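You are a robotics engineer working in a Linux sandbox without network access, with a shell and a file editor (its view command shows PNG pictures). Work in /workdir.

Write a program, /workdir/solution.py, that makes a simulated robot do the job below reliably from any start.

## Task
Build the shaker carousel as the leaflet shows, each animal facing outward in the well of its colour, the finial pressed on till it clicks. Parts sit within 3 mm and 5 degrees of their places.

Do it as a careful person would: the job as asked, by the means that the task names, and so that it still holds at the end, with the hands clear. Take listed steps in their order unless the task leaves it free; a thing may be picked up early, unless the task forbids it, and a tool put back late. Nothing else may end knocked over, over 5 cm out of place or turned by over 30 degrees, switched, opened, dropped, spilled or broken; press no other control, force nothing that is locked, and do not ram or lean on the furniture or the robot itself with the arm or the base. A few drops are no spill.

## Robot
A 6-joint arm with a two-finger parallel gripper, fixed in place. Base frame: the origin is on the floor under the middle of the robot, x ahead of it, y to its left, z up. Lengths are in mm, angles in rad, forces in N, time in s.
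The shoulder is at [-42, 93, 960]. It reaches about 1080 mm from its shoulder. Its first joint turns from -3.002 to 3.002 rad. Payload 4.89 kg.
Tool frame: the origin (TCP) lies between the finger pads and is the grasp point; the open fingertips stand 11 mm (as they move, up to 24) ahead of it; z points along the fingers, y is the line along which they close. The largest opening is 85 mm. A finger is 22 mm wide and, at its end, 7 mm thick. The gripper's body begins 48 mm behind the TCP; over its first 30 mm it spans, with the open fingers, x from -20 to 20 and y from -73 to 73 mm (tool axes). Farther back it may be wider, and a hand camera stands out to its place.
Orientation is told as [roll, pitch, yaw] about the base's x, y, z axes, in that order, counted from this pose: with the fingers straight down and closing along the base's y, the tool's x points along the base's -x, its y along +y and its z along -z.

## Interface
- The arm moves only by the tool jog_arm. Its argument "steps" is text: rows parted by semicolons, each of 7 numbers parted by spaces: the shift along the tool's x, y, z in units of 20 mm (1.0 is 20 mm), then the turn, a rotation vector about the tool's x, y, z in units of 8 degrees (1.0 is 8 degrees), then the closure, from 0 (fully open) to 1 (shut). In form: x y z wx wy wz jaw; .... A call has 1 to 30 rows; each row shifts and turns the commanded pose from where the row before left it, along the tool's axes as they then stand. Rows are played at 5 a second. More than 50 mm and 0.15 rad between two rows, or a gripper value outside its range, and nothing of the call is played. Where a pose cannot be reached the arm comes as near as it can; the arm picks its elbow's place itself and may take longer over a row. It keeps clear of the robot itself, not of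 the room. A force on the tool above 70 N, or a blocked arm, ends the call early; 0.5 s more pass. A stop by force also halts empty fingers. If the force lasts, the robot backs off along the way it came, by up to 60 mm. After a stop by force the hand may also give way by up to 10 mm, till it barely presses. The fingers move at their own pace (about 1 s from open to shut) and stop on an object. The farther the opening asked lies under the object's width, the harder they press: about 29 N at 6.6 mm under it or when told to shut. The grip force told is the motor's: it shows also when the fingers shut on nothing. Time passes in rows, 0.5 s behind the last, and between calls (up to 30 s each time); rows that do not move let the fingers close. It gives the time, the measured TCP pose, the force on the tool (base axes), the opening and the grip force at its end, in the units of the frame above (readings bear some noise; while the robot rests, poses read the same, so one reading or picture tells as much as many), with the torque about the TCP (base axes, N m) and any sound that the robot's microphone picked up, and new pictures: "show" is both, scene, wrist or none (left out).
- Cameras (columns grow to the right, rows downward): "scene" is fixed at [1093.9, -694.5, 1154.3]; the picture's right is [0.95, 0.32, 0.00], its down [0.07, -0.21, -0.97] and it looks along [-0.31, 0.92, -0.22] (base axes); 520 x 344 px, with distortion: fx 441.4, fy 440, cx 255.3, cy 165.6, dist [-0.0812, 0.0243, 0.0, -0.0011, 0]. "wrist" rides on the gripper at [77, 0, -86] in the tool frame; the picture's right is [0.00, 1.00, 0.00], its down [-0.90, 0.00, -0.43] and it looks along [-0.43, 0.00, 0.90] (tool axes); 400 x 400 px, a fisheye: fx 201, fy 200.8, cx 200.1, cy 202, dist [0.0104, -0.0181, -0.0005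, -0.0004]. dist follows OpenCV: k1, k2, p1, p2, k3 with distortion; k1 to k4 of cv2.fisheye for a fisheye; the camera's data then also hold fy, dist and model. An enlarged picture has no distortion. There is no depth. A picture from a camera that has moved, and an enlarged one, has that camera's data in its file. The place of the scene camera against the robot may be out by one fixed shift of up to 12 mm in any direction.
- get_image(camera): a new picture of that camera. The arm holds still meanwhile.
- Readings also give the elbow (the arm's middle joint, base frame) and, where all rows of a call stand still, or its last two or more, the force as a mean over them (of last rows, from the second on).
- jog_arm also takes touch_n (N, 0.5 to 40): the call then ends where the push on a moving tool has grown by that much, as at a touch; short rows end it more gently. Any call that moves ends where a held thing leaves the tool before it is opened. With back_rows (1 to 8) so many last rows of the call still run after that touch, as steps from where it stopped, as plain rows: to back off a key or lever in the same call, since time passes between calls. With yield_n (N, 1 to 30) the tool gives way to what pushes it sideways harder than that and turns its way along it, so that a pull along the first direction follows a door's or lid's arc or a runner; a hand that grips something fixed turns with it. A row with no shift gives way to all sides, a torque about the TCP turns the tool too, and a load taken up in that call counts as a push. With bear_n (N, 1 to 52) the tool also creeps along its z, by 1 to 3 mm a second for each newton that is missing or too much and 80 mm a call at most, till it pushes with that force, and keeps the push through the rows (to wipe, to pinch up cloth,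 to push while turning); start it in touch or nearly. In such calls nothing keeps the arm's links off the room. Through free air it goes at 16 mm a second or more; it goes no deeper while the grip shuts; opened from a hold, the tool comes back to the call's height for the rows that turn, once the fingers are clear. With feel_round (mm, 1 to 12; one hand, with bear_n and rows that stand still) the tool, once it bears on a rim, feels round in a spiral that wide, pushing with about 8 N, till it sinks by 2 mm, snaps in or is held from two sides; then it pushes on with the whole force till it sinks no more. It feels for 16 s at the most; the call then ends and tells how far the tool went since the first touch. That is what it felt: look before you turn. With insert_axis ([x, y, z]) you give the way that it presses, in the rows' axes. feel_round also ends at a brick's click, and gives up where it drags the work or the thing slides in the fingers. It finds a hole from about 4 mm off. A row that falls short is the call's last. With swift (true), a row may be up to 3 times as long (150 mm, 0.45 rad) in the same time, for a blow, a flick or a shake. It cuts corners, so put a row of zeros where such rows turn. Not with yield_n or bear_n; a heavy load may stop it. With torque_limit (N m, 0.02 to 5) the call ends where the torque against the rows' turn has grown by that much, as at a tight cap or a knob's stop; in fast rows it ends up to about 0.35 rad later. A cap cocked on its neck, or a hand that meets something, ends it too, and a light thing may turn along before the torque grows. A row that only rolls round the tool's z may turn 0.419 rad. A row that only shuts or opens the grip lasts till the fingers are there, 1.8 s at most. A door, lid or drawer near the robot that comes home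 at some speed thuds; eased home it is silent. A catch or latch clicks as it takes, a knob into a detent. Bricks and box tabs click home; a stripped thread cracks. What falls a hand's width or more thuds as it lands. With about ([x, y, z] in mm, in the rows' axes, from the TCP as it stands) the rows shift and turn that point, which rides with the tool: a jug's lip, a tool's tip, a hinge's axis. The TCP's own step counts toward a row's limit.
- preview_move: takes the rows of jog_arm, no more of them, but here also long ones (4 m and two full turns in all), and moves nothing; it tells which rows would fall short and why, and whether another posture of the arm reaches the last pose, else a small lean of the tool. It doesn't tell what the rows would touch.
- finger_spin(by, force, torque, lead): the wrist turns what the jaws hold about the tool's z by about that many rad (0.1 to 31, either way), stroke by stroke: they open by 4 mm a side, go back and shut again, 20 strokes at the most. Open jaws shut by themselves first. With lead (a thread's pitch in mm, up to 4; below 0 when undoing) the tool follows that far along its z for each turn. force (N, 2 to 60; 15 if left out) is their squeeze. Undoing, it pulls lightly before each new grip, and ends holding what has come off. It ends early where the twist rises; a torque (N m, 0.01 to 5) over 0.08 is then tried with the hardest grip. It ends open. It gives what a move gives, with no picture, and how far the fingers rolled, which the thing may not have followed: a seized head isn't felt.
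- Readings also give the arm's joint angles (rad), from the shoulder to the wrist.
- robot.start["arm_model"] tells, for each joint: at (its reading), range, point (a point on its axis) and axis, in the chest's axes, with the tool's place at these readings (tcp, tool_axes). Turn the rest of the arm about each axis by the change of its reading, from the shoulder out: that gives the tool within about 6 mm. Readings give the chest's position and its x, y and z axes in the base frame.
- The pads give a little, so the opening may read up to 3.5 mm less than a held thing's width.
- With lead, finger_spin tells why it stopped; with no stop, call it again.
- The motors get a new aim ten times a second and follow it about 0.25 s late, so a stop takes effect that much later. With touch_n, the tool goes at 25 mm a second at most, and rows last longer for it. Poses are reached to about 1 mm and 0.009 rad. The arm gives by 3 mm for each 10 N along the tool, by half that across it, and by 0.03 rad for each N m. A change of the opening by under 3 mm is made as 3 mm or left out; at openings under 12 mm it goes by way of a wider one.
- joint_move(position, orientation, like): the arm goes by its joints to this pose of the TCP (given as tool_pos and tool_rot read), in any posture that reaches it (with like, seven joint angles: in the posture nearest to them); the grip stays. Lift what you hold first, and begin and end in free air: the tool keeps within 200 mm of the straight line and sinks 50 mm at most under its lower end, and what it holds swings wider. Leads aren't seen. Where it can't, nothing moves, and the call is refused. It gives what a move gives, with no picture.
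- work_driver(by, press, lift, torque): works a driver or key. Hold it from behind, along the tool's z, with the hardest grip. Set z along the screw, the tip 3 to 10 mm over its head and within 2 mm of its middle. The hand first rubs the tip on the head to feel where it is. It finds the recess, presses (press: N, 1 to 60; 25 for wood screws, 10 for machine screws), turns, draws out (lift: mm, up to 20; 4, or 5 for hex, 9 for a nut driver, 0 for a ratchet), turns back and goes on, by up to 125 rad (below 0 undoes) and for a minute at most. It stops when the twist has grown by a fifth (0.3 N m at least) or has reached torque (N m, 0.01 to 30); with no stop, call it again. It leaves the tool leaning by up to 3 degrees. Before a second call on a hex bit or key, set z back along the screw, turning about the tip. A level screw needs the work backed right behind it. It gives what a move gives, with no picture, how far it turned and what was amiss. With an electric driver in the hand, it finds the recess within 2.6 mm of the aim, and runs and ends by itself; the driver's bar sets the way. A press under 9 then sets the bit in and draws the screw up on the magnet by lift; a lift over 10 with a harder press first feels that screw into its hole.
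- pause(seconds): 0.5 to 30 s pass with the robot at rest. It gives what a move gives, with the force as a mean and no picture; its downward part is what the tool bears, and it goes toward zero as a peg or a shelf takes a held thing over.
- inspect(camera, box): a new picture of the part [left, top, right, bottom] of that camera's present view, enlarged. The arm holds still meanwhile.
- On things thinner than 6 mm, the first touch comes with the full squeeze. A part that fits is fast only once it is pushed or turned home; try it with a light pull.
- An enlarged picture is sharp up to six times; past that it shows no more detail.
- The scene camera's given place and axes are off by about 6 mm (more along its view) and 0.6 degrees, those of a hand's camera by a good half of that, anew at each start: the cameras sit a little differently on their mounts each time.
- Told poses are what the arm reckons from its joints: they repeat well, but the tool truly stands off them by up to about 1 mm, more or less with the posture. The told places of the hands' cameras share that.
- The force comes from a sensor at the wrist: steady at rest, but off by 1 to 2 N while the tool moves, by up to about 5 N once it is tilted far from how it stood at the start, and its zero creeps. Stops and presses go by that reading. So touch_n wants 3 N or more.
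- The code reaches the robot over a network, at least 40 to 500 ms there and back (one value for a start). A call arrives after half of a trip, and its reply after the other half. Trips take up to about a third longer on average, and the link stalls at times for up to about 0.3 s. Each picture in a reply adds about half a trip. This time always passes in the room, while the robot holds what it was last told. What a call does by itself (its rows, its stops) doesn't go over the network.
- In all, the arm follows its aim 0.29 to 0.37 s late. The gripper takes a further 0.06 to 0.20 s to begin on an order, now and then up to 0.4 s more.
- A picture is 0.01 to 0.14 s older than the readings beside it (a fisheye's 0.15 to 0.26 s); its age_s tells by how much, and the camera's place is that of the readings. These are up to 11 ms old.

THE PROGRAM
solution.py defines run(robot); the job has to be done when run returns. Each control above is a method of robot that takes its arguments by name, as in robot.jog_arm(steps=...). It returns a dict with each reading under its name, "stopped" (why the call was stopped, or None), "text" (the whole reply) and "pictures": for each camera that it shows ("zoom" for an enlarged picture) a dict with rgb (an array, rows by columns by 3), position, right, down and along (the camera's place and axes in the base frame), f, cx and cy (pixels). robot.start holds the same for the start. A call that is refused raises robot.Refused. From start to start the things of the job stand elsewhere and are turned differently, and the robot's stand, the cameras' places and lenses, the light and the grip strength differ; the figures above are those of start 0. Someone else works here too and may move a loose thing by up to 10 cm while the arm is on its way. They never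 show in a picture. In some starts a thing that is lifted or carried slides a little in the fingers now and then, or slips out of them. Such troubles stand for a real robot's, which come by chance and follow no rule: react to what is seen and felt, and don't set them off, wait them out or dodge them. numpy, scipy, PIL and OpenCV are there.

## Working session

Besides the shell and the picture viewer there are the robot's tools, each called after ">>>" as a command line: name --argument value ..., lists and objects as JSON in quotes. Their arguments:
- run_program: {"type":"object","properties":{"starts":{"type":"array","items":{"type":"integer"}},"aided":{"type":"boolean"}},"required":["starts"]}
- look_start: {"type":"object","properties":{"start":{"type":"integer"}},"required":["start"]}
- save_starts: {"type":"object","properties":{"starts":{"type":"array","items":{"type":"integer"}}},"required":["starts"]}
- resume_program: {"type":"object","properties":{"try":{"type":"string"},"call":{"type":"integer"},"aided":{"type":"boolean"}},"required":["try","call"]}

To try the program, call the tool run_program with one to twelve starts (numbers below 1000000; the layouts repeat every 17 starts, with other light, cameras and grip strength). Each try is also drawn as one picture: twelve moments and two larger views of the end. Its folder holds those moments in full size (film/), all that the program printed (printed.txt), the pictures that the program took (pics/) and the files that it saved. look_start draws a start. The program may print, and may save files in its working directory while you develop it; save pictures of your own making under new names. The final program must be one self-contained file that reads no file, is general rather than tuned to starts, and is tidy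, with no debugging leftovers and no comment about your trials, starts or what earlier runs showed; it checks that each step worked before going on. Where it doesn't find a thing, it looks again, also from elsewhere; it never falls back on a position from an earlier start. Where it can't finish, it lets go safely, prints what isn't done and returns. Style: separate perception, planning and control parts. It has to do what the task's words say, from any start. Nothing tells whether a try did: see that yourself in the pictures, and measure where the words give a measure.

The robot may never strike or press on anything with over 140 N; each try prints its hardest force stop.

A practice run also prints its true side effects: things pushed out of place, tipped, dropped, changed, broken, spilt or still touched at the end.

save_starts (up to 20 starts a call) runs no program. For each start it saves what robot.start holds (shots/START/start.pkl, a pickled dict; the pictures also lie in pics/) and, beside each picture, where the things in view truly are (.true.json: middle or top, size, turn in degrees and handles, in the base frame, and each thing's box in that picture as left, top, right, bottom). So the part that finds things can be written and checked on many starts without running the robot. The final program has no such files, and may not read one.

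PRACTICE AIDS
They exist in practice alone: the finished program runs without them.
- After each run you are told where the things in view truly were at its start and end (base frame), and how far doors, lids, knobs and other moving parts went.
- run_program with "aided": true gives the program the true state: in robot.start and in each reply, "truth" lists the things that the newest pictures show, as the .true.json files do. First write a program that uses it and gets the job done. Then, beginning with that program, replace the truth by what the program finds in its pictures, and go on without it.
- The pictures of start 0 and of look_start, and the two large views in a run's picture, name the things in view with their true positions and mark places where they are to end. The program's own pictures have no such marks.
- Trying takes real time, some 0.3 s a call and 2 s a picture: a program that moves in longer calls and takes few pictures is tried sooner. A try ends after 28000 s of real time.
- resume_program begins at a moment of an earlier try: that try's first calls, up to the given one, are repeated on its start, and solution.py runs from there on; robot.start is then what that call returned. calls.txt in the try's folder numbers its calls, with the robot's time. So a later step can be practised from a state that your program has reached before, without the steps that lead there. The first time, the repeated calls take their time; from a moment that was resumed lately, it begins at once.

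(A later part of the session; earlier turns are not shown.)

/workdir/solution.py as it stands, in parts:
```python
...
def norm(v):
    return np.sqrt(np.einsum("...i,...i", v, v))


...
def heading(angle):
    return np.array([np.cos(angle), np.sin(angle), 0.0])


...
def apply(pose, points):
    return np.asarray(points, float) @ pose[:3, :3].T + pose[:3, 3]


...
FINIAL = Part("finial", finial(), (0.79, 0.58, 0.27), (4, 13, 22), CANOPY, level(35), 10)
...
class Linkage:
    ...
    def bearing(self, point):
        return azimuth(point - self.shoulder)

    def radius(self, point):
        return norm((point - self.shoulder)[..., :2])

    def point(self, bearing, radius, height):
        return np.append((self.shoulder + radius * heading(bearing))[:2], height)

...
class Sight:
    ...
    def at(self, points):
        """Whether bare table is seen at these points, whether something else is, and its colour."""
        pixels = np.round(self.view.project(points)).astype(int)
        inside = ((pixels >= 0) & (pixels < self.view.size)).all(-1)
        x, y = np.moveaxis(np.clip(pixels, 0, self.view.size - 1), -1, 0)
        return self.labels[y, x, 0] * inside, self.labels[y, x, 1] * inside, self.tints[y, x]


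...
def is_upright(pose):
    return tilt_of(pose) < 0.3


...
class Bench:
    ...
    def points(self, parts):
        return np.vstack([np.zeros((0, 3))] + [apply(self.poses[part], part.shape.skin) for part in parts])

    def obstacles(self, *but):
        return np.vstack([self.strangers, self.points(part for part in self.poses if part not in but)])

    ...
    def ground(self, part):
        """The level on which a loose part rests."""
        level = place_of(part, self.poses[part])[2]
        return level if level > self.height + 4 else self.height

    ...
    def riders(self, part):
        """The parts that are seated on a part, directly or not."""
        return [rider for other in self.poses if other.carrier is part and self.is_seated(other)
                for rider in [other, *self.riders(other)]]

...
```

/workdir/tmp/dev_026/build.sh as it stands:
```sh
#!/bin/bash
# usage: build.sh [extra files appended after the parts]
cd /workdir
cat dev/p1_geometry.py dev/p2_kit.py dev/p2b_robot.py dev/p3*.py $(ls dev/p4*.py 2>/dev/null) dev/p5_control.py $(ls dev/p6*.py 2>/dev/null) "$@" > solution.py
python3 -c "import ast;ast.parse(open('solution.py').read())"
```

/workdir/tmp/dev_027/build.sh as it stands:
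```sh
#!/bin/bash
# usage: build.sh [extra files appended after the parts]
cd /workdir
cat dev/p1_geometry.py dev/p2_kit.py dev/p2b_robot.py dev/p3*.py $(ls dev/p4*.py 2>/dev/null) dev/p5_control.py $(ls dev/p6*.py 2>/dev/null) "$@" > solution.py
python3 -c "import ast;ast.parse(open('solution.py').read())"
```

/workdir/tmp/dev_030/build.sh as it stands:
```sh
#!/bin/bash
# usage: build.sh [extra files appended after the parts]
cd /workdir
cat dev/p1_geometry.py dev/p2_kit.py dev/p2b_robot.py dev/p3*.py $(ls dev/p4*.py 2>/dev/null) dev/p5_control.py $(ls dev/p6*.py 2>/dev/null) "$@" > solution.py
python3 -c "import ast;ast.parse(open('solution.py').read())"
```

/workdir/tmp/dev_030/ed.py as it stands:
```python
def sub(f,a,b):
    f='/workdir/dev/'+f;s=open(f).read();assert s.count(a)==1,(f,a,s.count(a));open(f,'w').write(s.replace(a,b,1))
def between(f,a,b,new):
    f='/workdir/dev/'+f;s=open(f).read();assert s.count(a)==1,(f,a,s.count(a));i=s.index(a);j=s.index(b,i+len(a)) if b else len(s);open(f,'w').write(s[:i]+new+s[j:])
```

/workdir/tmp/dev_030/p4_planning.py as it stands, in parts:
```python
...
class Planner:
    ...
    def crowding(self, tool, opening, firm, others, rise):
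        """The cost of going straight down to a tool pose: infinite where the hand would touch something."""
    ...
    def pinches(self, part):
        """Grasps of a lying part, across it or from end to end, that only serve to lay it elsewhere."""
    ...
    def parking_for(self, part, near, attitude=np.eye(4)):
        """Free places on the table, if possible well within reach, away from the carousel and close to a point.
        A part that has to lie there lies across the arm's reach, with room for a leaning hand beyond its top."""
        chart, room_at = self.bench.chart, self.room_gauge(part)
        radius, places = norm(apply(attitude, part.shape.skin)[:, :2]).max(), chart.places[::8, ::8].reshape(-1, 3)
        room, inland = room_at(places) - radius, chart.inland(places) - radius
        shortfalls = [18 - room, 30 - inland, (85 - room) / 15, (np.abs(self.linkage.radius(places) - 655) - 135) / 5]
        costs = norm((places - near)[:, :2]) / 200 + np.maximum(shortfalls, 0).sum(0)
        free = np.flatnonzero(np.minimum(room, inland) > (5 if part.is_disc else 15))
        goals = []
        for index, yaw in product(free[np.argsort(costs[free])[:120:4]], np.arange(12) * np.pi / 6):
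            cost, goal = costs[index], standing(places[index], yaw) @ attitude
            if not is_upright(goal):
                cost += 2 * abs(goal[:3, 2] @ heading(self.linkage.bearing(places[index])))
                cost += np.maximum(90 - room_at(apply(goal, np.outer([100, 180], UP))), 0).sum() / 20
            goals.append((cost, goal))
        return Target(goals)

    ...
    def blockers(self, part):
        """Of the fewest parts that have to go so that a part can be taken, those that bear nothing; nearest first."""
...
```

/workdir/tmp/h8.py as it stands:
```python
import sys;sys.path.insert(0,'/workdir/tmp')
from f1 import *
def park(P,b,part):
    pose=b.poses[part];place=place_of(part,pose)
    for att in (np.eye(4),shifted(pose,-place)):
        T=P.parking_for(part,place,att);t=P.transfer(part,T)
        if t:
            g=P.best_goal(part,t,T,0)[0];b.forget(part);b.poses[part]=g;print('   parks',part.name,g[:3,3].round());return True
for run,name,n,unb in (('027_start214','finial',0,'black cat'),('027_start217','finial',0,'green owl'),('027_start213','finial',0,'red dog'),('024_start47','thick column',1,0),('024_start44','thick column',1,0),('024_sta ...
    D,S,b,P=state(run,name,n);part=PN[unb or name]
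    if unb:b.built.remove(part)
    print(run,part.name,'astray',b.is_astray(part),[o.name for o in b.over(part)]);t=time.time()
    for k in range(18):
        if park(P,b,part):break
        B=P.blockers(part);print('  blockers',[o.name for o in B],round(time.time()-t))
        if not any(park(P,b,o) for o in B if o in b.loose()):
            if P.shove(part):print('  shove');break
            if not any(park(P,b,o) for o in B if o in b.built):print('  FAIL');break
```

```bash
cd /workdir/dev; python3 - <<'E'
from ed import *
between('p4_planning.py','    def blockers(self, part):',None,'''    def blockers(self, part):
        """Of the fewest parts that have to go so that a part can be taken, those that bear nothing; nearest first."""
        bench, pose, built = self.bench, self.bench.poses[part], set(self.bench.built)
        middle, over, choices = apply(pose, part.shape.middle), bench.over(part), []
        movable = {other: bench.points([other]) for other, at in bench.poses.items()
                   if other is not part and (other.is_animal or other not in built or at[2, 3] > bench.ground(part) + 2)}
        fixed, nothing = bench.obstacles(*movable), np.zeros((0, 3))

        def blocks(other, tool, opening):
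            around = (movable[other], nothing) if other.is_disc else (nothing, movable[other])
            return other in over or self.crowding(tool, opening, *around, 60) == np.inf

        grasps = self.grasps(part) + ([] if is_upright(pose) else self.pinches(part))
        for _, grasp, width in sorted(grasps, key=lambda entry: entry[0])[:150]:
            tool, opening = pose @ grasp, round(width + 9)
            if set(over) <= set(movable) and self.crowding(tool, opening, fixed, nothing, 60) < np.inf:
                direct = [other for other in movable if blocks(other, tool, opening)]
                choices.append(set(direct).union(*map(bench.riders, direct)))
        fewest = min((choice for choice in choices if choice and FINIAL not in choice & built),
                     key=lambda choice: (len(choice & built), len(choice)), default=[])
        return sorted((other for other in fewest if not bench.riders(other)),
                      key=lambda other: norm(bench.points([other]) - middle).min())
''')
E
cd ..; dev/build.sh; awk 'length>120' solution.py; sed -i "s/for run,name,n,unb in (/for run,name,n,unb in (('031_start233','large tray',1,0),/" tmp/h8.py; python3 tmp/h8.py 2>&1 | cut -c1-120
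```

```text
                   if other is not part and (other.is_animal or other not in built or at[2, 3] > bench.ground(part) + 2)}
031_start233 large tray astray False []
  blockers ['thin column'] 1
   parks thin column [350. 726. 740.]
  blockers ['thin column'] 3
   parks thin column [350. 726. 740.]
  blockers ['thin column'] 5
   parks thin column [350. 726. 740.]
  blockers ['thin column'] 6
   parks thin column [350. 726. 740.]
  blockers ['thin column'] 7
   parks thin column [350. 726. 740.]
  blockers ['thin column'] 9
   parks thin column [350. 726. 740.]
  blockers ['thin column'] 10
   parks thin column [350. 726. 740.]
  blockers ['thin column'] 12
   parks thin column [350. 726. 740.]
  blockers ['thin column'] 13
   parks thin column [350. 726. 740.]
  blockers ['thin column'] 15
   parks thin column [350. 726. 740.]
  blockers ['thin column'] 16
   parks thin column [350. 726. 740.]
  blockers ['thin column'] 17
   parks thin column [350. 726. 740.]
  blockers ['thin column'] 19
   parks thin column [350. 726. 740.]
  blockers ['thin column'] 20
   parks thin column [350. 726. 740.]
  blockers ['thin column'] 22
   parks thin column [350. 726. 740.]
  blockers ['thin column'] 23
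   parks thin column [350. 726. 740.]
  blockers ['thin column'] 24
   parks thin column [350. 726. 740.]
  blockers ['thin column'] 26
   parks thin column [350. 726. 740.]
027_start214 black cat astray False ['small tray', 'canopy']
  blockers ['teal bear', 'yellow hen', 'red dog', 'purple owl', 'canopy'] 8
   parks canopy [756. 338. 740.]
  blockers ['teal bear', 'yellow hen', 'thin column', 'red dog', 'purple owl'] 21
   parks teal bear [404. 706. 740.]
  blockers ['yellow hen', 'thin column', 'red dog', 'purple owl'] 31
   parks yellow hen [212. 770. 740.]
  blockers ['thin column', 'red dog', 'purple owl'] 41
   parks thin column [356. 594. 740.]
  blockers ['red dog', 'purple owl'] 55
   parks red dog [804. 146. 740.]
  blockers ['purple owl'] 65
   parks purple owl [596. 354. 740.]
  blockers ['small tray'] 75
   parks small tray [324. 802. 740.]
   parks black cat [420. 642. 740.]
027_start217 green owl astray False ['small tray', 'teal bear', 'canopy']
  blockers ['teal bear', 'red dog', 'yellow hen', 'purple owl', 'canopy'] 7
   parks canopy [641. -64. 740.]
  blockers ['teal bear', 'red dog', 'thin column', 'yellow hen', 'purple owl'] 19
   parks teal bear [721. 416. 740.]
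  blockers ['red dog', 'thin column', 'yellow hen', 'purple owl'] 28
   parks red dog [833. -16. 740.]
  blockers ['thin column', 'yellow hen', 'purple owl'] 36
   parks thin column [593. 432. 740.]
  blockers ['yellow hen', 'purple owl'] 48
   parks yellow hen [609. 560. 740.]
  blockers ['purple owl'] 56
   parks purple owl [ 817. -144.  740.]
  blockers ['small tray'] 64
   parks small tray [ 721. -304.  740.]
   parks green owl [577.  96. 740.]
027_start213 red dog astray False ['canopy']
  blockers ['canopy'] 6
   parks canopy [777. 257. 739.]
   parks red dog [361. 513. 739.]
024_start47 thick column astray True []
  blockers ['white hen'] 11
   parks white hen [733. 405. 741.]
   parks thick column [ 573. -139.  741.]
024_start44 thick column astray True []
  blockers ['brown bear'] 4
   parks brown bear [215. 773. 740.]
   parks thick column [791. 293. 740.]
024_start35 purple owl astray False []
  blockers [] 0
  FAIL
```

```bash
cd /workdir/dev; python3 - <<'E'
from ed import *
sub('p4_planning.py','''        movable = {other: bench.points([other]) for other, at in bench.poses.items()
                   if other is not part and (other.is_animal or other not in built or at[2, 3] > bench.ground(part) + 2)}
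''','''        movable = {other: bench.points([other]) for other, at in bench.poses.items() if other is not part
                   and (other.is_animal or other not in built or at[2, 3] > bench.ground(part) + 2)}
''')
sub('p4_planning.py','''        """Free places on the table, if possible well within reach, away from the carousel and close to a point.
        A part that has to lie there lies across the arm's reach, with room for a leaning hand beyond its top."""
''','''        """Free places on the table; if possible well within reach, away from the carousel, not under the arm when
        it stretches out for a far part, and close to a point.
        A part that has to lie there lies across the arm's reach, with room for a leaning hand beyond its top."""
''')
sub('p4_planning.py','''        costs = norm((places - near)[:, :2]) / 200''','''        for far in (pose[:3, 3] for other, pose in self.bench.poses.items() if other is not part):
            if self.linkage.radius(far) > 950:
                shortfalls.append(5 - np.abs((places - far) @ heading(self.linkage.bearing(far) + np.pi / 2)) / 45)
        costs = norm((places - near)[:, :2]) / 200''')
E
cd ..; dev/build.sh; awk 'length>120' solution.py; python3 tmp/h8.py 2>&1 | cut -c1-120 | head -24; dev/res 031_start233 "large tray" 2
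```

```text
031_start233 large tray astray False []
  blockers ['thin column'] 1
   parks thin column [158. 774. 740.]
   parks large tray [334. 742. 740.]
027_start214 black cat astray False ['small tray', 'canopy']
  blockers ['teal bear', 'yellow hen', 'red dog', 'purple owl', 'canopy'] 7
   parks canopy [756. 338. 740.]
  blockers ['teal bear', 'yellow hen', 'thin column', 'red dog', 'purple owl'] 19
   parks teal bear [404. 706. 740.]
  blockers ['yellow hen', 'thin column', 'red dog', 'purple owl'] 26
   parks yellow hen [212. 770. 740.]
  blockers ['thin column', 'red dog', 'purple owl'] 36
   parks thin column [356. 594. 740.]
  blockers ['red dog', 'purple owl'] 48
   parks red dog [804. 146. 740.]
  blockers ['purple owl'] 56
   parks purple owl [596. 354. 740.]
  blockers ['small tray'] 64
   parks small tray [324. 802. 740.]
   parks black cat [420. 642. 740.]
027_start217 green owl astray False ['small tray', 'teal bear', 'canopy']
  blockers ['teal bear', 'red dog', 'yellow hen', 'purple owl', 'canopy'] 7
   parks canopy [641. -64. 740.]
  blockers ['teal bear', 'red dog', 'thin column', 'yellow hen', 'purple owl'] 19
031_start233 129
```

>>> resume_program --try "031_start233" --call 129 --aided true

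```text
start 233: the program ran to its end; ended at 1017 s after 380 calls; force stops 0; side effects: none; picture: runs/032_start233/film.png
truly, at the start (base frame, mm): carousel foot middle [540.0, 601.0, 778.0], turned -31.0 degrees; brass bearing middle [288.0, 807.0, 745.0], turned -163.0 degrees; large tray middle [461.0, 907.0, 754.0], turned -44.0 degrees; hen shaker middle [715.0, 213.0, 771.0], turned -66.0 degrees; pig shaker middle [627.0, 444.0, 761.0], turned 167.0 degrees; fox shaker middle [767.0, 351.0, 778.0], turned -45.0 degrees; rabbit shaker middle [758.0, 272.0, 776.0], turned 110.0 degrees; bear shaker middle [842.0, 324.0, 775.0], turned 152.0 degrees; owl shaker middle [635.0, 306.0, 774.0], turned -82.0 degrees; cat shaker middle [667.0, 374.0, 778.0], turned -87.0 degrees; thick column middle [658.0, 708.0, 796.0], turned 35.0 degrees; small tray middle [832.0, 558.0, 754.0], turned -49.0 degrees; hen shaker middle [823.0, 209.0, 771.0], turned -8.0 degrees; owl shaker middle [924.0, 229.0, 774.0], turned -25.0 degrees; dog shaker middle [450.0, 465.0, 778.0], turned 88.0 degrees; bear shaker middle [732.0, 472.0, 775.0], turned 2.0 degrees
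truly, at the end (base frame, mm): carousel foot middle [540.0, 601.0, 778.0], turned -31.0 degrees; large tray middle [540.0, 602.0, 784.0], turned -68.0 degrees; hen shaker middle [463.0, 570.0, 807.0], turned -68.0 degrees; pig shaker middle [516.0, 520.0, 797.0], turned -16.0 degrees; fox shaker middle [589.0, 532.0, 814.0], turned 35.0 degrees; bear shaker middle [598.0, 665.0, 811.0], turned 138.0 degrees; owl shaker middle [526.0, 686.0, 810.0], turned -172.0 degrees; cat shaker middle [466.0, 643.0, 814.0], turned -119.0 degrees; thick column middle [540.0, 602.0, 854.0], turned 34.0 degrees; small tray middle [540.0, 602.0, 878.0], turned -68.0 degrees; hen shaker middle [492.0, 582.0, 901.0], turned -68.0 degrees; owl shaker middle [561.0, 552.0, 904.0], turned 22.0 degrees; dog shaker middle [589.0, 621.0, 908.0], turned 112.0 degrees; bear shaker middle [520.0, 651.0, 905.0], turned -158.0 degrees; thin column middle [540.0, 602.0, 946.0], turned -105.0 degrees; striped roof middle [540.0, 602.0, 973.0], turned -113.0 degrees
The carousel is built and the finial has clicked.
```

```bash
cd /workdir; cp -r dev tmp/dev_032; dev/build.sh dev/harness.py
```

```text
(no output)
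```

>>> run_program --starts '[239,240,241,242,243,244,245,246,247,248,249,250]' --aided true

```text
start 239: the program ran to its end; ended at 1065 s after 492 calls; force stops 0; side effects: none; picture: runs/033_start239/film.png
truly, at the start (base frame, mm): carousel foot middle [570.0, 594.0, 778.0], turned -45.0 degrees; brass bearing middle [489.0, 466.0, 745.0], turned -50.0 degrees; large tray middle [408.0, 884.0, 754.0], turned 97.0 degrees; hen shaker middle [853.0, 309.0, 771.0], turned -98.0 degrees; pig shaker middle [712.0, 421.0, 761.0], turned 59.0 degrees; fox shaker middle [895.0, 181.0, 778.0], turned -163.0 degrees; rabbit shaker middle [683.0, 320.0, 776.0], turned 95.0 degrees; bear shaker middle [740.0, 242.0, 775.0], turned -116.0 degrees; owl shaker middle [651.0, 484.0, 774.0], turned 134.0 degrees; cat shaker middle [604.0, 361.0, 778.0], turned 63.0 degrees; thick column middle [340.0, 652.0, 796.0], turned -92.0 degrees; small tray middle [831.0, 571.0, 754.0], turned -52.0 degrees; hen shaker middle [831.0, 211.0, 771.0], turned 18.0 degrees; owl shaker middle [802.0, 417.0, 774.0], turned 138.0 degrees; dog shaker middle [643.0, 259.0, 778.0], turned 96.0 degrees; bear shaker middle [756.0, 338.0, 775.0], turned 124.0 degrees
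truly, at the end (base frame, mm): carousel foot middle [570.0, 594.0, 778.0], turned -45.0 degrees; large tray middle [570.0, 594.0, 784.0], turned 68.0 degrees; hen shaker middle [648.0, 562.0, 807.0], turned 68.0 degrees; pig shaker middle [644.0, 636.0, 797.0], turned 120.0 degrees; fox shaker middle [583.0, 677.0, 814.0], turned 171.0 degrees; rabbit shaker middle [513.0, 656.0, 812.0], turned -137.0 degrees; bear shaker middle [486.0, 588.0, 811.0], turned -86.0 degrees; owl shaker middle [521.0, 524.0, 810.0], turned -35.0 degrees; cat shaker middle [595.0, 513.0, 814.0], turned 16.0 degrees; thick column middle [570.0, 594.0, 854.0], turned -114.0 degrees; small tray middle [570.0, 594.0, 878.0], turned 68.0 degrees; hen shaker middle [619.0, 574.0, 901.0], turned 68.0 degrees; owl shaker middle [590.0, 644.0, 904.0], turned 158.0 degrees; dog shaker middle [522.0, 614.0, 908.0], turned -112.0 degrees; bear shaker middle [550.0, 544.0, 905.0], turned -21.0 degrees; thin column middle [570.0, 594.0, 946.0], turned -46.0 degrees
Setback: the fingers did not close on the pink pig.
The carousel is built and the finial has clicked.

start 240: the program ran to its end; ended at 1443 s after 714 calls; force stops 0; side effects: none; picture: runs/033_start240/film.png
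truly, at the start (base frame, mm): carousel foot middle [505.0, 554.0, 778.0], turned -51.0 degrees; brass bearing middle [303.0, 664.0, 745.0], turned 160.0 degrees; large tray middle [394.0, 806.0, 754.0], turned -46.0 degrees; hen shaker middle [542.0, 272.0, 771.0], turned -128.0 degrees; pig shaker middle [636.0, 273.0, 761.0], turned -9.0 degrees; fox shaker middle [750.0, 374.0, 778.0], turned 51.0 degrees; rabbit shaker middle [611.0, 353.0, 776.0], turned 132.0 degrees; bear shaker middle [648.0, 467.0, 775.0], turned 68.0 degrees; owl shaker middle [421.0, 431.0, 774.0], turned -158.0 degrees; cat shaker middle [764.0, 159.0, 778.0], turned -134.0 degrees; thick column middle [278.0, 578.0, 796.0], turned -89.0 degrees; small tray middle [781.0, 541.0, 754.0], turned -45.0 degrees; hen shaker middle [886.0, 163.0, 771.0], turned 94.0 degrees; owl shaker middle [712.0, 304.0, 774.0], turned 100.0 degrees; dog shaker middle [821.0, 267.0, 778.0], turned -37.0 degrees; bear shaker middle [721.0, 430.0, 775.0], turned 54.0 degrees
truly, at the end (base frame, mm): carousel foot middle [505.0, 554.0, 778.0], turned -51.0 degrees; large tray middle [505.0, 554.0, 784.0], turned -67.0 degrees; hen shaker middle [426.0, 522.0, 807.0], turned -67.0 degrees; pig shaker middle [482.0, 472.0, 797.0], turned -16.0 degrees; fox shaker middle [555.0, 485.0, 814.0], turned 36.0 degrees; rabbit shaker middle [590.0, 549.0, 812.0], turned 87.0 degrees; bear shaker middle [561.0, 618.0, 811.0], turned 138.0 degrees; owl shaker middle [490.0, 638.0, 810.0], turned -170.0 degrees; cat shaker middle [431.0, 595.0, 814.0], turned -119.0 degrees; thick column middle [505.0, 554.0, 854.0], turned -97.0 degrees; small tray middle [505.0, 554.0, 878.0], turned -67.0 degrees; hen shaker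 middle [456.0, 533.0, 901.0], turned -67.0 degrees; owl shaker middle [526.0, 504.0, 904.0], turned 23.0 degrees; dog shaker middle [553.0, 574.0, 908.0], turned 113.0 degrees; bear shaker middle [484.0, 603.0, 905.0], turned -157.0 degrees; thin column middle [505.0, 554.0, 946.0], turned -90.0 degrees
Setback: the white hen does not sit right in the fingers.
Setback: the white hen does not sit right in the fingers.
Setback: the white hen does not sit right in the fingers.
Setback: the purple owl does not sit right.
Setback: the finial has slipped out of the fingers.
The carousel is built and the finial has clicked.

start 241: the program ran to its end; ended at 878 s after 449 calls; force stops 0; side effects: none; picture: runs/033_start241/film.png
truly, at the start (base frame, mm): carousel foot middle [364.0, 619.0, 778.0], turned -52.0 degrees; brass bearing middle [443.0, 814.0, 745.0], turned 57.0 degrees; large tray middle [249.0, 862.0, 754.0], turned -51.0 degrees; hen shaker middle [439.0, 381.0, 771.0], turned 111.0 degrees; pig shaker middle [787.0, 403.0, 761.0], turned -153.0 degrees; fox shaker middle [644.0, 259.0, 778.0], turned 116.0 degrees; rabbit shaker middle [261.0, 510.0, 776.0], turned -24.0 degrees; bear shaker middle [371.0, 418.0, 775.0], turned -156.0 degrees; owl shaker middle [468.0, 494.0, 774.0], turned 34.0 degrees; cat shaker middle [589.0, 461.0, 778.0], turned -81.0 degrees; thick column middle [-21.0, 903.0, 796.0], turned -42.0 degrees; small tray middle [653.0, 586.0, 754.0], turned -50.0 degrees; hen shaker middle [627.0, 159.0, 771.0], turned -124.0 degrees; owl shaker middle [517.0, 411.0, 774.0], turned 18.0 degrees; dog shaker middle [769.0, 310.0, 778.0], turned -10.0 degrees; bear shaker middle [565.0, 207.0, 775.0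], turned -39.0 degrees
truly, at the end (base frame, mm): carousel foot middle [364.0, 619.0, 778.0], turned -52.0 degrees; large tray middle [364.0, 619.0, 784.0], turned -70.0 degrees; hen shaker middle [284.0, 590.0, 807.0], turned -70.0 degrees; pig shaker middle [337.0, 538.0, 797.0], turned -19.0 degrees; fox shaker middle [409.0, 547.0, 814.0], turned 33.0 degrees; bear shaker middle [423.0, 679.0, 811.0], turned 135.0 degrees; owl shaker middle [353.0, 704.0, 810.0], turned -173.0 degrees; cat shaker middle [292.0, 663.0, 814.0], turned -122.0 degrees; thick column middle [363.0, 618.0, 854.0], turned -68.0 degrees; small tray middle [364.0, 619.0, 878.0], turned -71.0 degrees; hen shaker middle [314.0, 601.0, 901.0], turned -70.0 degrees; owl shaker middle [382.0, 568.0, 904.0], turned 19.0 degrees; dog shaker middle [412.0, 636.0, 908.0], turned 109.0 degrees; bear shaker middle [346.0, 669.0, 905.0], turned -161.0 degrees; thin column middle [363.0, 619.0, 946.0], turned -37.0 degrees; striped roof middle [363.0, 619.0, 973.0], turned -160.0 degrees
The carousel is built and the finial has clicked.

start 242: the program ran to its end; ended at 1046 s after 516 calls; force stops 0; side effects: none; picture: runs/033_start242/film.png
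truly, at the start (base frame, mm): carousel foot middle [415.0, 567.0, 778.0], turned 178.0 degrees; brass bearing middle [28.0, 890.0, 745.0], turned 22.0 degrees; large tray middle [321.0, 920.0, 754.0], turned 43.0 degrees; hen shaker middle [555.0, 460.0, 771.0], turned 142.0 degrees; pig shaker middle [797.0, 340.0, 761.0], turned -79.0 degrees; fox shaker middle [822.0, 427.0, 778.0], turned -51.0 degrees; rabbit shaker middle [532.0, 730.0, 776.0], turned -30.0 degrees; bear shaker middle [712.0, 393.0, 775.0], turned 78.0 degrees; owl shaker middle [621.0, 370.0, 774.0], turned -139.0 degrees; cat shaker middle [615.0, 503.0, 778.0], turned 40.0 degrees; thick column middle [251.0, 718.0, 796.0], turned 154.0 degrees; small tray middle [733.0, 615.0, 754.0], turned -51.0 degrees; hen shaker middle [680.0, 309.0, 771.0], turned -121.0 degrees; owl shaker middle [490.0, 844.0, 774.0], turned -15.0 degrees; dog shaker middle [603.0, 266.0, 778.0], turned 2.0 degrees; bear shaker middle [581.0, 664.0, 775.0], turned 98.0 degrees
truly, at the end (base frame, mm): carousel foot middle [415.0, 567.0, 778.0], turned 178.0 degrees; large tray middle [415.0, 567.0, 784.0], turned 19.0 degrees; hen shaker middle [443.0, 487.0, 807.0], turned 20.0 degrees; pig shaker middle [496.0, 539.0, 797.0], turned 71.0 degrees; fox shaker middle [487.0, 612.0, 814.0], turned 123.0 degrees; rabbit shaker middle [424.0, 650.0, 812.0], turned 172.0 degrees; bear shaker middle [355.0, 627.0, 811.0], turned -135.0 degrees; owl shaker middle [330.0, 557.0, 810.0], turned -83.0 degrees; cat shaker middle [371.0, 495.0, 814.0], turned -32.0 degrees; thick column middle [415.0, 567.0, 854.0], turned 128.0 degrees; small tray middle [415.0, 567.0, 878.0], turned 20.0 degrees; hen shaker middle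 [433.0, 516.0, 901.0], turned 20.0 degrees; owl shaker middle [465.0, 585.0, 904.0], turned 110.0 degrees; dog shaker middle [398.0, 615.0, 908.0], turned -161.0 degrees; bear shaker middle [366.0, 549.0, 905.0], turned -70.0 degrees; thin column middle [416.0, 566.0, 946.0], turned -33.0 degrees
Setback: the fingers did not close on the white hen.
Setback: the thin column has slid down in the fingers.
Setting it down as it is: the thin column has slid down in the fingers.
The carousel is built and the finial has clicked.

start 243: the program ran to its end; ended at 915 s after 468 calls; force stops 0; side effects: none; picture: runs/033_start243/film.png
truly, at the start (base frame, mm): carousel foot middle [456.0, 607.0, 778.0], turned -45.0 degrees; brass bearing middle [246.0, 590.0, 745.0], turned -91.0 degrees; large tray middle [363.0, 903.0, 754.0], turned -113.0 degrees; hen shaker middle [317.0, 513.0, 771.0], turned 84.0 degrees; pig shaker middle [765.0, 455.0, 761.0], turned 42.0 degrees; fox shaker middle [651.0, 343.0, 778.0], turned 8.0 degrees; rabbit shaker middle [865.0, 419.0, 776.0], turned -3.0 degrees; bear shaker middle [836.0, 257.0, 775.0], turned -90.0 degrees; owl shaker middle [714.0, 168.0, 774.0], turned -25.0 degrees; cat shaker middle [536.0, 384.0, 778.0], turned -64.0 degrees; thick column middle [329.0, 676.0, 796.0], turned 168.0 degrees; small tray middle [690.0, 636.0, 754.0], turned -44.0 degrees; hen shaker middle [639.0, 502.0, 771.0], turned 121.0 degrees; owl shaker middle [712.0, 415.0, 774.0], turned -150.0 degrees; dog shaker middle [687.0, 281.0, 778.0], turned -53.0 degrees; bear shaker middle [512.0, 465.0, 775.0], turned -71.0 degrees
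truly, at the end (base frame, mm): carousel foot middle [456.0, 607.0, 778.0], turned -45.0 degrees; large tray middle [456.0, 607.0, 784.0], turned -135.0 degrees; hen shaker middle [396.0, 667.0, 807.0], turned -134.0 degrees; pig shaker middle [372.0, 597.0, 797.0], turned -84.0 degrees; fox shaker middle [411.0, 535.0, 814.0], turned -32.0 degrees; rabbit shaker middle [484.0, 527.0, 812.0], turned 19.0 degrees; bear shaker middle [536.0, 579.0, 811.0], turned 71.0 degrees; owl shaker middle [529.0, 652.0, 810.0], turned 122.0 degrees; cat shaker middle [466.0, 691.0, 814.0], turned 173.0 degrees; thick column middle [456.0, 607.0, 854.0], turned 145.0 degrees; small tray middle [456.0, 607.0, 878.0], turned -136.0 degrees; hen shaker middle [420.0, 644.0, 901.0], turned -136.0 degrees; owl shaker middle [418.0, 569.0, 904.0], turned -46.0 degrees; dog shaker middle [493.0, 569.0, 908.0], turned 44.0 degrees; bear shaker middle [495.0, 644.0, 905.0], turned 135.0 degrees; thin column middle [456.0, 607.0, 946.0], turned -89.0 degrees
The carousel is built and the finial has clicked.

start 244: the program ran to its end; ended at 1021 s after 519 calls; force stops 0; side effects: none; picture: runs/033_start244/film.png
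truly, at the start (base frame, mm): carousel foot middle [517.0, 624.0, 778.0], turned -47.0 degrees; brass bearing middle [294.0, 664.0, 745.0], turned -130.0 degrees; large tray middle [392.0, 891.0, 754.0], turned 52.0 degrees; hen shaker middle [450.0, 474.0, 771.0], turned 67.0 degrees; pig shaker middle [758.0, 368.0, 761.0], turned -40.0 degrees; fox shaker middle [546.0, 320.0, 778.0], turned 114.0 degrees; rabbit shaker middle [576.0, 408.0, 776.0], turned -28.0 degrees; bear shaker middle [792.0, 194.0, 775.0], turned 160.0 degrees; owl shaker middle [734.0, 265.0, 774.0], turned 25.0 degrees; cat shaker middle [869.0, 325.0, 778.0], turned -124.0 degrees; thick column middle [108.0, 877.0, 796.0], turned 151.0 degrees; small tray middle [752.0, 537.0, 754.0], turned -45.0 degrees; hen shaker middle [668.0, 335.0, 771.0], turned 133.0 degrees; owl shaker middle [622.0, 791.0, 774.0], turned -34.0 degrees; dog shaker middle [687.0, 433.0, 778.0], turned 133.0 degrees; bear shaker middle [797.0, 308.0, 775.0], turned -102.0 degrees
truly, at the end (base frame, mm): carousel foot middle [517.0, 624.0, 778.0], turned -47.0 degrees; large tray middle [517.0, 625.0, 784.0], turned 24.0 degrees; hen shaker middle [551.0, 548.0, 807.0], turned 23.0 degrees; pig shaker middle [599.0, 603.0, 797.0], turned 77.0 degrees; fox shaker middle [586.0, 676.0, 814.0], turned 127.0 degrees; rabbit shaker middle [520.0, 709.0, 812.0], turned 176.0 degrees; bear shaker middle [452.0, 680.0, 811.0], turned -131.0 degrees; owl shaker middle [432.0, 610.0, 810.0], turned -79.0 degrees; cat shaker middle [477.0, 550.0, 814.0], turned -28.0 degrees; thick column middle [517.0, 625.0, 854.0], turned 106.0 degrees; small tray middle [517.0, 625.0, 878.0], turned 24.0 degrees; hen shaker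 middle [538.0, 577.0, 901.0], turned 25.0 degrees; owl shaker middle [566.0, 648.0, 904.0], turned 114.0 degrees; dog shaker middle [495.0, 672.0, 908.0], turned -155.0 degrees; bear shaker middle [469.0, 603.0, 905.0], turned -66.0 degrees; thin column middle [516.0, 625.0, 946.0], turned -75.0 degrees
Setback: the fingers did not close on the bearing.
The carousel is built and the finial has clicked.

start 245: the program ran to its end; ended at 1091 s after 488 calls; force stops 0; side effects: none; picture: runs/033_start245/film.png
truly, at the start (base frame, mm): carousel foot middle [601.0, 101.0, 778.0], turned 71.0 degrees; brass bearing middle [854.0, 204.0, 745.0], turned -132.0 degrees; large tray middle [831.0, 377.0, 754.0], turned 177.0 degrees; hen shaker middle [653.0, -239.0, 771.0], turned 129.0 degrees; pig shaker middle [891.0, -123.0, 761.0], turned -97.0 degrees; fox shaker middle [656.0, -317.0, 778.0], turned 63.0 degrees; rabbit shaker middle [496.0, -63.0, 776.0], turned -26.0 degrees; bear shaker middle [500.0, -361.0, 775.0], turned 83.0 degrees; owl shaker middle [598.0, -70.0, 774.0], turned -11.0 degrees; cat shaker middle [544.0, -168.0, 778.0], turned -130.0 degrees; thick column middle [568.0, 489.0, 796.0], turned -133.0 degrees; small tray middle [853.0, 14.0, 754.0], turned 104.0 degrees; hen shaker middle [556.0, -272.0, 771.0], turned 100.0 degrees; owl shaker middle [763.0, -135.0, 774.0], turned 104.0 degrees; dog shaker middle [479.0, -127.0, 778.0], turned -2.0 degrees; bear shaker middle [855.0, -190.0, 775.0], turned 130.0 degrees
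truly, at the end (base frame, mm): carousel foot middle [601.0, 101.0, 778.0], turned 71.0 degrees; large tray middle [601.0, 101.0, 784.0], turned 158.0 degrees; hen shaker middle [632.0, 180.0, 807.0], turned 158.0 degrees; pig shaker middle [559.0, 175.0, 797.0], turned -151.0 degrees; fox shaker middle [518.0, 114.0, 814.0], turned -99.0 degrees; rabbit shaker middle [538.0, 44.0, 812.0], turned -48.0 degrees; bear shaker middle [607.0, 16.0, 811.0], turned 3.0 degrees; owl shaker middle [671.0, 52.0, 810.0], turned 55.0 degrees; cat shaker middle [682.0, 125.0, 814.0], turned 106.0 degrees; thick column middle [601.0, 101.0, 854.0], turned -177.0 degrees; small tray middle [602.0, 102.0, 878.0], turned 158.0 degrees; hen shaker middle [622.0, 151.0, 901.0], turned 159.0 degrees; owl shaker middle [552.0, 122.0, 904.0], turned -112.0 degrees; dog shaker middle [582.0, 54.0, 908.0], turned -22.0 degrees; bear shaker middle [651.0, 82.0, 905.0], turned 68.0 degrees; thin column middle [601.0, 102.0, 946.0], turned -121.0 degrees
Setback: the fingers did not close on the yellow hen.
The carousel is built and the finial has clicked.

start 246: the program ran to its end; ended at 947 s after 447 calls; force stops 0; side effects: none; picture: runs/033_start246/film.png
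truly, at the start (base frame, mm): carousel foot middle [451.0, 520.0, 778.0], turned -27.0 degrees; brass bearing middle [112.0, 857.0, 745.0], turned -27.0 degrees; large tray middle [356.0, 843.0, 754.0], turned -50.0 degrees; hen shaker middle [591.0, 225.0, 771.0], turned 75.0 degrees; pig shaker middle [867.0, 138.0, 761.0], turned 83.0 degrees; fox shaker middle [729.0, 186.0, 778.0], turned -1.0 degrees; rabbit shaker middle [795.0, 328.0, 776.0], turned 133.0 degrees; bear shaker middle [606.0, 383.0, 775.0], turned -31.0 degrees; owl shaker middle [551.0, 346.0, 774.0], turned -152.0 degrees; cat shaker middle [663.0, 437.0, 778.0], turned 71.0 degrees; thick column middle [225.0, 645.0, 796.0], turned -158.0 degrees; small tray middle [748.0, 550.0, 754.0], turned -35.0 degrees; hen shaker middle [718.0, 278.0, 771.0], turned 151.0 degrees; owl shaker middle [699.0, 359.0, 774.0], turned 95.0 degrees; dog shaker middle [812.0, 219.0, 778.0], turned 135.0 degrees; bear shaker middle [545.0, 682.0, 775.0], turned 2.0 degrees
truly, at the end (base frame, mm): carousel foot middle [451.0, 520.0, 778.0], turned -27.0 degrees; large tray middle [451.0, 520.0, 784.0], turned -66.0 degrees; hen shaker middle [373.0, 487.0, 807.0], turned -66.0 degrees; pig shaker middle [429.0, 438.0, 797.0], turned -15.0 degrees; fox shaker middle [501.0, 451.0, 814.0], turned 36.0 degrees; bear shaker middle [506.0, 583.0, 811.0], turned 139.0 degrees; owl shaker middle [434.0, 603.0, 810.0], turned -169.0 degrees; cat shaker middle [376.0, 561.0, 814.0], turned -118.0 degrees; thick column middle [450.0, 520.0, 854.0], turned -180.0 degrees; small tray middle [451.0, 521.0, 878.0], turned -67.0 degrees; hen shaker middle [402.0, 500.0, 901.0], turned -67.0 degrees; owl shaker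 middle [472.0, 471.0, 904.0], turned 23.0 degrees; dog shaker middle [499.0, 541.0, 908.0], turned 113.0 degrees; bear shaker middle [430.0, 570.0, 905.0], turned -157.0 degrees; thin column middle [451.0, 521.0, 946.0], turned -62.0 degrees; striped roof middle [450.0, 521.0, 973.0], turned 113.0 degrees
The carousel is built and the finial has clicked.

start 247: the program ran to its end; ended at 956 s after 441 calls; force stops 0; side effects: none; picture: runs/033_start247/film.png
truly, at the start (base frame, mm): carousel foot middle [580.0, 460.0, 778.0], turned -41.0 degrees; brass bearing middle [375.0, 505.0, 745.0], turned -80.0 degrees; large tray middle [521.0, 750.0, 754.0], turned -134.0 degrees; hen shaker middle [695.0, 668.0, 771.0], turned -55.0 degrees; pig shaker middle [764.0, 356.0, 761.0], turned -8.0 degrees; fox shaker middle [726.0, 85.0, 778.0], turned -108.0 degrees; rabbit shaker middle [912.0, 279.0, 776.0], turned -127.0 degrees; bear shaker middle [1031.0, 168.0, 775.0], turned 72.0 degrees; owl shaker middle [852.0, 20.0, 774.0], turned -157.0 degrees; cat shaker middle [826.0, 275.0, 778.0], turned 172.0 degrees; thick column middle [258.0, 691.0, 796.0], turned -72.0 degrees; small tray middle [862.0, 493.0, 754.0], turned -41.0 degrees; hen shaker middle [698.0, 193.0, 771.0], turned 158.0 degrees; owl shaker middle [931.0, 191.0, 774.0], turned 173.0 degrees; dog shaker middle [791.0, 209.0, 778.0], turned 93.0 degrees; bear shaker middle [654.0, 273.0, 775.0], turned -18.0 degrees
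truly, at the end (base frame, mm): carousel foot middle [580.0, 460.0, 778.0], turned -41.0 degrees; large tray middle [579.0, 460.0, 784.0], turned -157.0 degrees; hen shaker middle [546.0, 537.0, 807.0], turned -157.0 degrees; pig shaker middle [496.0, 482.0, 797.0], turned -105.0 degrees; fox shaker middle [511.0, 410.0, 814.0], turned -54.0 degrees; rabbit shaker middle [576.0, 376.0, 812.0], turned 1.0 degrees; bear shaker middle [644.0, 404.0, 811.0], turned 49.0 degrees; owl shaker middle [664.0, 475.0, 810.0], turned 100.0 degrees; cat shaker middle [620.0, 534.0, 814.0], turned 151.0 degrees; thick column middle [580.0, 460.0, 854.0], turned -116.0 degrees; small tray middle [580.0, 460.0, 878.0], turned -157.0 degrees; hen shaker middle [559.0, 508.0, 901.0], turned -157.0 degrees; owl shaker middle [531.0, 439.0, 904.0], turned -67.0 degrees; dog shaker middle [601.0, 412.0, 908.0], turned 23.0 degrees; bear shaker middle [629.0, 481.0, 905.0], turned 113.0 degrees; thin column middle [580.0, 460.0, 946.0], turned -60.0 degrees
The carousel is built and the finial has clicked.

start 248: the program ran to its end; ended at 1493 s after 590 calls; force stops 0; side effects: none; picture: runs/033_start248/film.png
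truly, at the start (base frame, mm): carousel foot middle [551.0, 538.0, 778.0], turned 138.0 degrees; brass bearing middle [198.0, 857.0, 745.0], turned 85.0 degrees; large tray middle [461.0, 782.0, 754.0], turned -42.0 degrees; hen shaker middle [847.0, 193.0, 771.0], turned 135.0 degrees; pig shaker middle [828.0, 270.0, 761.0], turned -47.0 degrees; fox shaker middle [796.0, 162.0, 778.0], turned 136.0 degrees; rabbit shaker middle [825.0, 378.0, 776.0], turned 165.0 degrees; bear shaker middle [759.0, 258.0, 775.0], turned 135.0 degrees; owl shaker middle [640.0, 307.0, 774.0], turned -133.0 degrees; cat shaker middle [806.0, 657.0, 778.0], turned -5.0 degrees; thick column middle [250.0, 770.0, 796.0], turned 91.0 degrees; small tray middle [883.0, 532.0, 754.0], turned -37.0 degrees; hen shaker middle [694.0, 386.0, 771.0], turned -63.0 degrees; owl shaker middle [735.0, 709.0, 774.0], turned -47.0 degrees; dog shaker middle [727.0, 191.0, 778.0], turned 135.0 degrees; bear shaker middle [723.0, 597.0, 775.0], turned 146.0 degrees
truly, at the end (base frame, mm): carousel foot middle [550.0, 538.0, 778.0], turned 138.0 degrees; large tray middle [549.0, 538.0, 784.0], turned -72.0 degrees; hen shaker middle [470.0, 510.0, 807.0], turned -71.0 degrees; pig shaker middle [520.0, 458.0, 797.0], turned -20.0 degrees; fox shaker middle [593.0, 465.0, 814.0], turned 32.0 degrees; rabbit shaker middle [634.0, 526.0, 812.0], turned 84.0 degrees; bear shaker middle [611.0, 597.0, 811.0], turned 134.0 degrees; owl shaker middle [541.0, 623.0, 810.0], turned -174.0 degrees; cat shaker middle [478.0, 584.0, 814.0], turned -123.0 degrees; thick column middle [549.0, 538.0, 854.0], turned 56.0 degrees; small tray middle [549.0, 538.0, 878.0], turned -71.0 degrees; hen shaker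 middle [499.0, 520.0, 901.0], turned -71.0 degrees; owl shaker middle [566.0, 488.0, 904.0], turned 18.0 degrees; dog shaker middle [598.0, 555.0, 908.0], turned 109.0 degrees; bear shaker middle [532.0, 589.0, 905.0], turned -161.0 degrees; thin column middle [549.0, 538.0, 946.0], turned -58.0 degrees
Setback: the black cat does not sit right.
Setback: the thick column has slid down in the fingers.
Setting it down as it is: the thick column has slid down in the fingers.
The carousel is built and the finial has clicked.

start 249: the program ran to its end; ended at 886 s after 459 calls; force stops 0; side effects: none; picture: runs/033_start249/film.png
truly, at the start (base frame, mm): carousel foot middle [479.0, 612.0, 778.0], turned -48.0 degrees; brass bearing middle [284.0, 731.0, 745.0], turned 154.0 degrees; large tray middle [376.0, 933.0, 754.0], turned 112.0 degrees; hen shaker middle [571.0, 410.0, 771.0], turned -48.0 degrees; pig shaker middle [511.0, 338.0, 761.0], turned 123.0 degrees; fox shaker middle [407.0, 458.0, 778.0], turned -66.0 degrees; rabbit shaker middle [767.0, 184.0, 776.0], turned -29.0 degrees; bear shaker middle [779.0, 270.0, 775.0], turned -27.0 degrees; owl shaker middle [655.0, 300.0, 774.0], turned -99.0 degrees; cat shaker middle [557.0, 285.0, 778.0], turned 15.0 degrees; thick column middle [346.0, 521.0, 796.0], turned -4.0 degrees; small tray middle [751.0, 532.0, 754.0], turned -59.0 degrees; hen shaker middle [667.0, 181.0, 771.0], turned -130.0 degrees; owl shaker middle [888.0, 303.0, 774.0], turned 115.0 degrees; dog shaker middle [606.0, 357.0, 778.0], turned 139.0 degrees; bear shaker middle [444.0, 383.0, 775.0], turned 35.0 degrees
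truly, at the end (base frame, mm): carousel foot middle [479.0, 612.0, 778.0], turned -48.0 degrees; large tray middle [478.0, 612.0, 784.0], turned 87.0 degrees; hen shaker middle [563.0, 609.0, 807.0], turned 90.0 degrees; pig shaker middle [535.0, 676.0, 797.0], turned 138.0 degrees; fox shaker middle [463.0, 695.0, 814.0], turned -169.0 degrees; rabbit shaker middle [404.0, 652.0, 812.0], turned -118.0 degrees; bear shaker middle [401.0, 579.0, 811.0], turned -67.0 degrees; owl shaker middle [456.0, 530.0, 810.0], turned -15.0 degrees; cat shaker middle [528.0, 544.0, 814.0], turned 35.0 degrees; thick column middle [478.0, 612.0, 854.0], turned -6.0 degrees; small tray middle [478.0, 612.0, 878.0], turned 87.0 degrees; hen shaker middle [531.0, 609.0, 901.0], turned 88.0 degrees; owl shaker middle [481.0, 666.0, 904.0], turned 178.0 degrees; dog shaker middle [426.0, 614.0, 908.0], turned -92.0 degrees; bear shaker middle [476.0, 559.0, 905.0], turned -3.0 degrees; thin column middle [478.0, 612.0, 946.0], turned -62.0 degrees
The carousel is built and the finial has clicked.

start 250: the program ran to its end; ended at 1112 s after 520 calls; force stops 0; side effects: none; picture: runs/033_start250/film.png
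truly, at the start (base frame, mm): carousel foot middle [540.0, 601.0, 778.0], turned -31.0 degrees; brass bearing middle [288.0, 807.0, 745.0], turned -163.0 degrees; large tray middle [461.0, 907.0, 754.0], turned -44.0 degrees; hen shaker middle [715.0, 213.0, 771.0], turned -65.0 degrees; pig shaker middle [627.0, 445.0, 761.0], turned 167.0 degrees; fox shaker middle [767.0, 352.0, 778.0], turned -45.0 degrees; rabbit shaker middle [758.0, 272.0, 776.0], turned 110.0 degrees; bear shaker middle [842.0, 325.0, 775.0], turned 152.0 degrees; owl shaker middle [635.0, 306.0, 774.0], turned -82.0 degrees; cat shaker middle [667.0, 375.0, 778.0], turned -87.0 degrees; thick column middle [658.0, 709.0, 796.0], turned 35.0 degrees; small tray middle [831.0, 558.0, 754.0], turned -49.0 degrees; hen shaker middle [823.0, 210.0, 771.0], turned -8.0 degrees; owl shaker middle [923.0, 229.0, 774.0], turned -24.0 degrees; dog shaker middle [450.0, 465.0, 778.0], turned 88.0 degrees; bear shaker middle [731.0, 472.0, 775.0], turned 2.0 degrees
truly, at the end (base frame, mm): carousel foot middle [540.0, 601.0, 778.0], turned -31.0 degrees; large tray middle [540.0, 601.0, 784.0], turned -66.0 degrees; hen shaker middle [463.0, 567.0, 807.0], turned -67.0 degrees; pig shaker middle [518.0, 518.0, 797.0], turned -15.0 degrees; fox shaker middle [590.0, 533.0, 814.0], turned 37.0 degrees; rabbit shaker middle [623.0, 598.0, 812.0], turned 86.0 degrees; bear shaker middle [595.0, 667.0, 811.0], turned 139.0 degrees; owl shaker middle [524.0, 686.0, 810.0], turned -170.0 degrees; cat shaker middle [466.0, 640.0, 814.0], turned -119.0 degrees; thick column middle [539.0, 601.0, 854.0], turned 36.0 degrees; small tray middle [539.0, 602.0, 878.0], turned -67.0 degrees; hen shaker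 middle [490.0, 581.0, 901.0], turned -67.0 degrees; owl shaker middle [561.0, 552.0, 904.0], turned 23.0 degrees; dog shaker middle [587.0, 622.0, 908.0], turned 114.0 degrees; bear shaker middle [518.0, 651.0, 905.0], turned -157.0 degrees; thin column middle [539.0, 602.0, 946.0], turned -103.0 degrees
Setback: the fingers did not close on the bearing.
Setback: the brown bear cannot be put there as it is held.
The carousel is built and the finial has clicked.
```

```bash
cd /workdir; python3 dev/acc.py 033 | head -16; dev/lg 033_start240 "add white hen" 400 130 | grep -E "white hen|TROUBLE" | grep -v "refine" | head -60 | cut -c1-130 | awk '!/track_load/ || (n++%5==0)' | head -40
```

```text
033_start247/ blue rabbit 3.7 ['0.4', '1.3']
white hen    n12 true mean  0.3 sd 1.0 max 3.0 | meas-true -0.3 sd 0.5 | first-true -0.2 sd 0.8
pink pig     n12 true mean  0.1 sd 0.6 max 1.6 | meas-true -0.3 sd 1.1 | first-true -0.2 sd 0.8
orange fox   n12 true mean  0.3 sd 0.6 max 1.1 | meas-true -0.0 sd 0.4 | first-true -0.2 sd 0.5
blue rabbit  n12 true mean -0.1 sd 1.6 max 3.7 | meas-true -0.4 sd 1.2 | first-true  0.0 sd 1.3
brown bear   n12 true mean -0.2 sd 0.5 max 0.7 | meas-true  0.2 sd 0.4 | first-true  0.1 sd 0.4
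green owl    n12 true mean  0.0 sd 0.6 max 1.1 | meas-true  0.0 sd 0.6 | first-true -0.2 sd 0.5
black cat    n12 true mean -0.5 sd 0.5 max 1.6 | meas-true  0.2 sd 0.9 | first-true  0.1 sd 0.5
yellow hen   n12 true mean  0.3 sd 0.5 max 1.0 | meas-true  0.3 sd 0.6 | first-true  0.1 sd 0.4
purple owl   n12 true mean  0.0 sd 0.4 max 1.0 | meas-true -0.1 sd 0.5 | first-true -0.1 sd 0.5
red dog      n12 true mean  0.2 sd 0.6 max 1.0 | meas-true  0.4 sd 0.6 | first-true -0.1 sd 0.5
teal bear    n12 true mean  0.2 sd 0.4 max 1.0 | meas-true  0.2 sd 0.4 | first-true -0.0 sd 0.5
small tray   n12 true mean -0.2 sd 0.7 max 1.0 | meas-true  0.2 sd 0.7 | first-true  0.2 sd 0.7
carousel foot 12 off 0.0 z 778.0 778.0 tilt 0.0
brass bearing 12 off 1.4 z 765.0 765.0 tilt 0.0
large tray 12 off 1.0 z 784.0 784.0 tilt 0.0
[123 p46] === add white hen
[123 p46] transfer white hen ('lean 0 dir -180 open 50', [0.0, 0.0, 35.4])
[126 p47] confirm white hen sup 0.47 at [542.3 272.8 740.6] d [-0.1 0.5 0. ] rot [-0. -0. 0.]
[126 p47] confirm white hen sup 0.38 at [542.3 272.5 740.5] d [ 0. -0.3 -0.1] rot [-0. -0. -0.1]
[131 p48] track_load white hen sup 0.29 at [542.2 273.3 771.6] d [-0.1 0.8 1.4] rot [-0. 0.9 0.2]
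[131 p48] track_load white hen sup 0.29 at [542.1 273.5 771.8] d [-0.1 0.1 0.1] rot [ 0. 0. -0.]
[131 p48] TROUBLE the white hen does not sit right in the fingers
[133 p49] track_load white hen sup 0.30 at [845.3 40.6 781.3] d [0.5 0.3 1.2] rot [0.1 1.1 0.7]
[133 p49] track_load white hen sup 0.31 at [845.3 40.8 781.6] d [-0. 0. 0.1] rot [0. 0. 0.]
[140 p50] identify white hen sup 0.46 at [844.9 40.1 740.3] d [0.6 0. 0.1] rot [-0. -0. -0.7]
[162 p61] === add white hen
[162 p61] transfer white hen ('lean 0 dir -180 open 50', [0.0, 0.0, 35.4])
[165 p62] confirm white hen sup 0.45 at [844.7 40.2 740.4] d [-0.2 0.1 0.1] rot [-0. -0. 0.1]
[165 p62] confirm white hen sup 0.45 at [844.7 40.2 740.5] d [0. 0. 0.1] rot [-0. -0. -0.]
[170 p63] track_load white hen sup 0.30 at [844.7 40.5 770.9] d [0.1 0.1 1.3] rot [0. 0.7 0.8]
[170 p63] track_load white hen sup 0.26 at [845.8 38.5 770. ] d [ 0. -0. 0.] rot [-0. 0. -0.]
[170 p63] TROUBLE the white hen does not sit right in the fingers
[172 p64] track_load white hen sup 0.30 at [846. 32.5 782.8] d [ 0.2 -0.2 1.2] rot [0.1 1. 0.7]
[172 p64] track_load white hen sup 0.32 at [845.9 32.7 783.4] d [-0. 0.1 0.1] rot [-0. 0. -0.]
[179 p65] identify white hen sup 0.47 at [845.4 32.6 740.3] d [ 0. -0.5 0. ] rot [ 0. -0. -0.2]
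[201 p76] === add white hen
[201 p76] transfer white hen ('lean 0 dir -180 open 50', [0.0, 0.0, 35.4])
[204 p77] confirm white hen sup 0.46 at [845.5 32.6 740.4] d [ 0.1 -0. 0. ] rot [-0. -0. 0.1]
[204 p77] confirm white hen sup 0.46 at [845.4 32.6 740.4] d [-0.1 0. 0. ] rot [ 0. -0. -0.]
[209 p78] track_load white hen sup 0.29 at [845. 32.8 771.1] d [-0.1 0.2 1.2] rot [0. 0.7 0.9]
```

```bash
cd /workdir; dev/sh 033_start240 47,48,49,63 0.9 4; grep -h -A3 "picture measure_load" runs/03[13]*/log.txt | grep " track track_load" | sed -e 's/.*track_load //' -e 's/ at .*//' | awk '{n=$1" "$2; if($2=="sup")n=$1; v=$NF; c[n]++; s[n]+=v; if(!(n in m)||v<m[n])m[n]=v; if(v<0.36)l[n]=l[n]" "v} END{for(n in c)printf "%s n%d mean %.2f low:%s\n",n,c[n],s[n]/c[n],l[n]}'
```

```text
thin column n28 mean 0.59 low: 0.27
orange fox n25 mean 0.40 low: 0.12
finial n41 mean 0.55 low:
thick column n35 mean 0.57 low: 0.29 0.26 0.29 0.27
green owl n26 mean 0.55 low:
blue rabbit n27 mean 0.36 low: 0.34 0.34 0.35 0.35 0.11 0.35 0.33 0.32 0.35 0.35 0.35
purple owl n32 mean 0.53 low:
brown bear n27 mean 0.47 low:
large tray n26 mean 0.55 low:
pink pig n26 mean 0.39 low: 0.25 0.22 0.29
yellow hen n25 mean 0.45 low:
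teal bear n26 mean 0.50 low:
bearing n28 mean 0.56 low:
canopy n25 mean 0.55 low:
black cat n28 mean 0.43 low: 0.15
red dog n26 mean 0.44 low: 0.34
small tray n25 mean 0.57 low:
white hen n30 mean 0.36 low: 0.29 0.30 0.30 0.30 0.29 0.31 0.30 0.22 0.22
```

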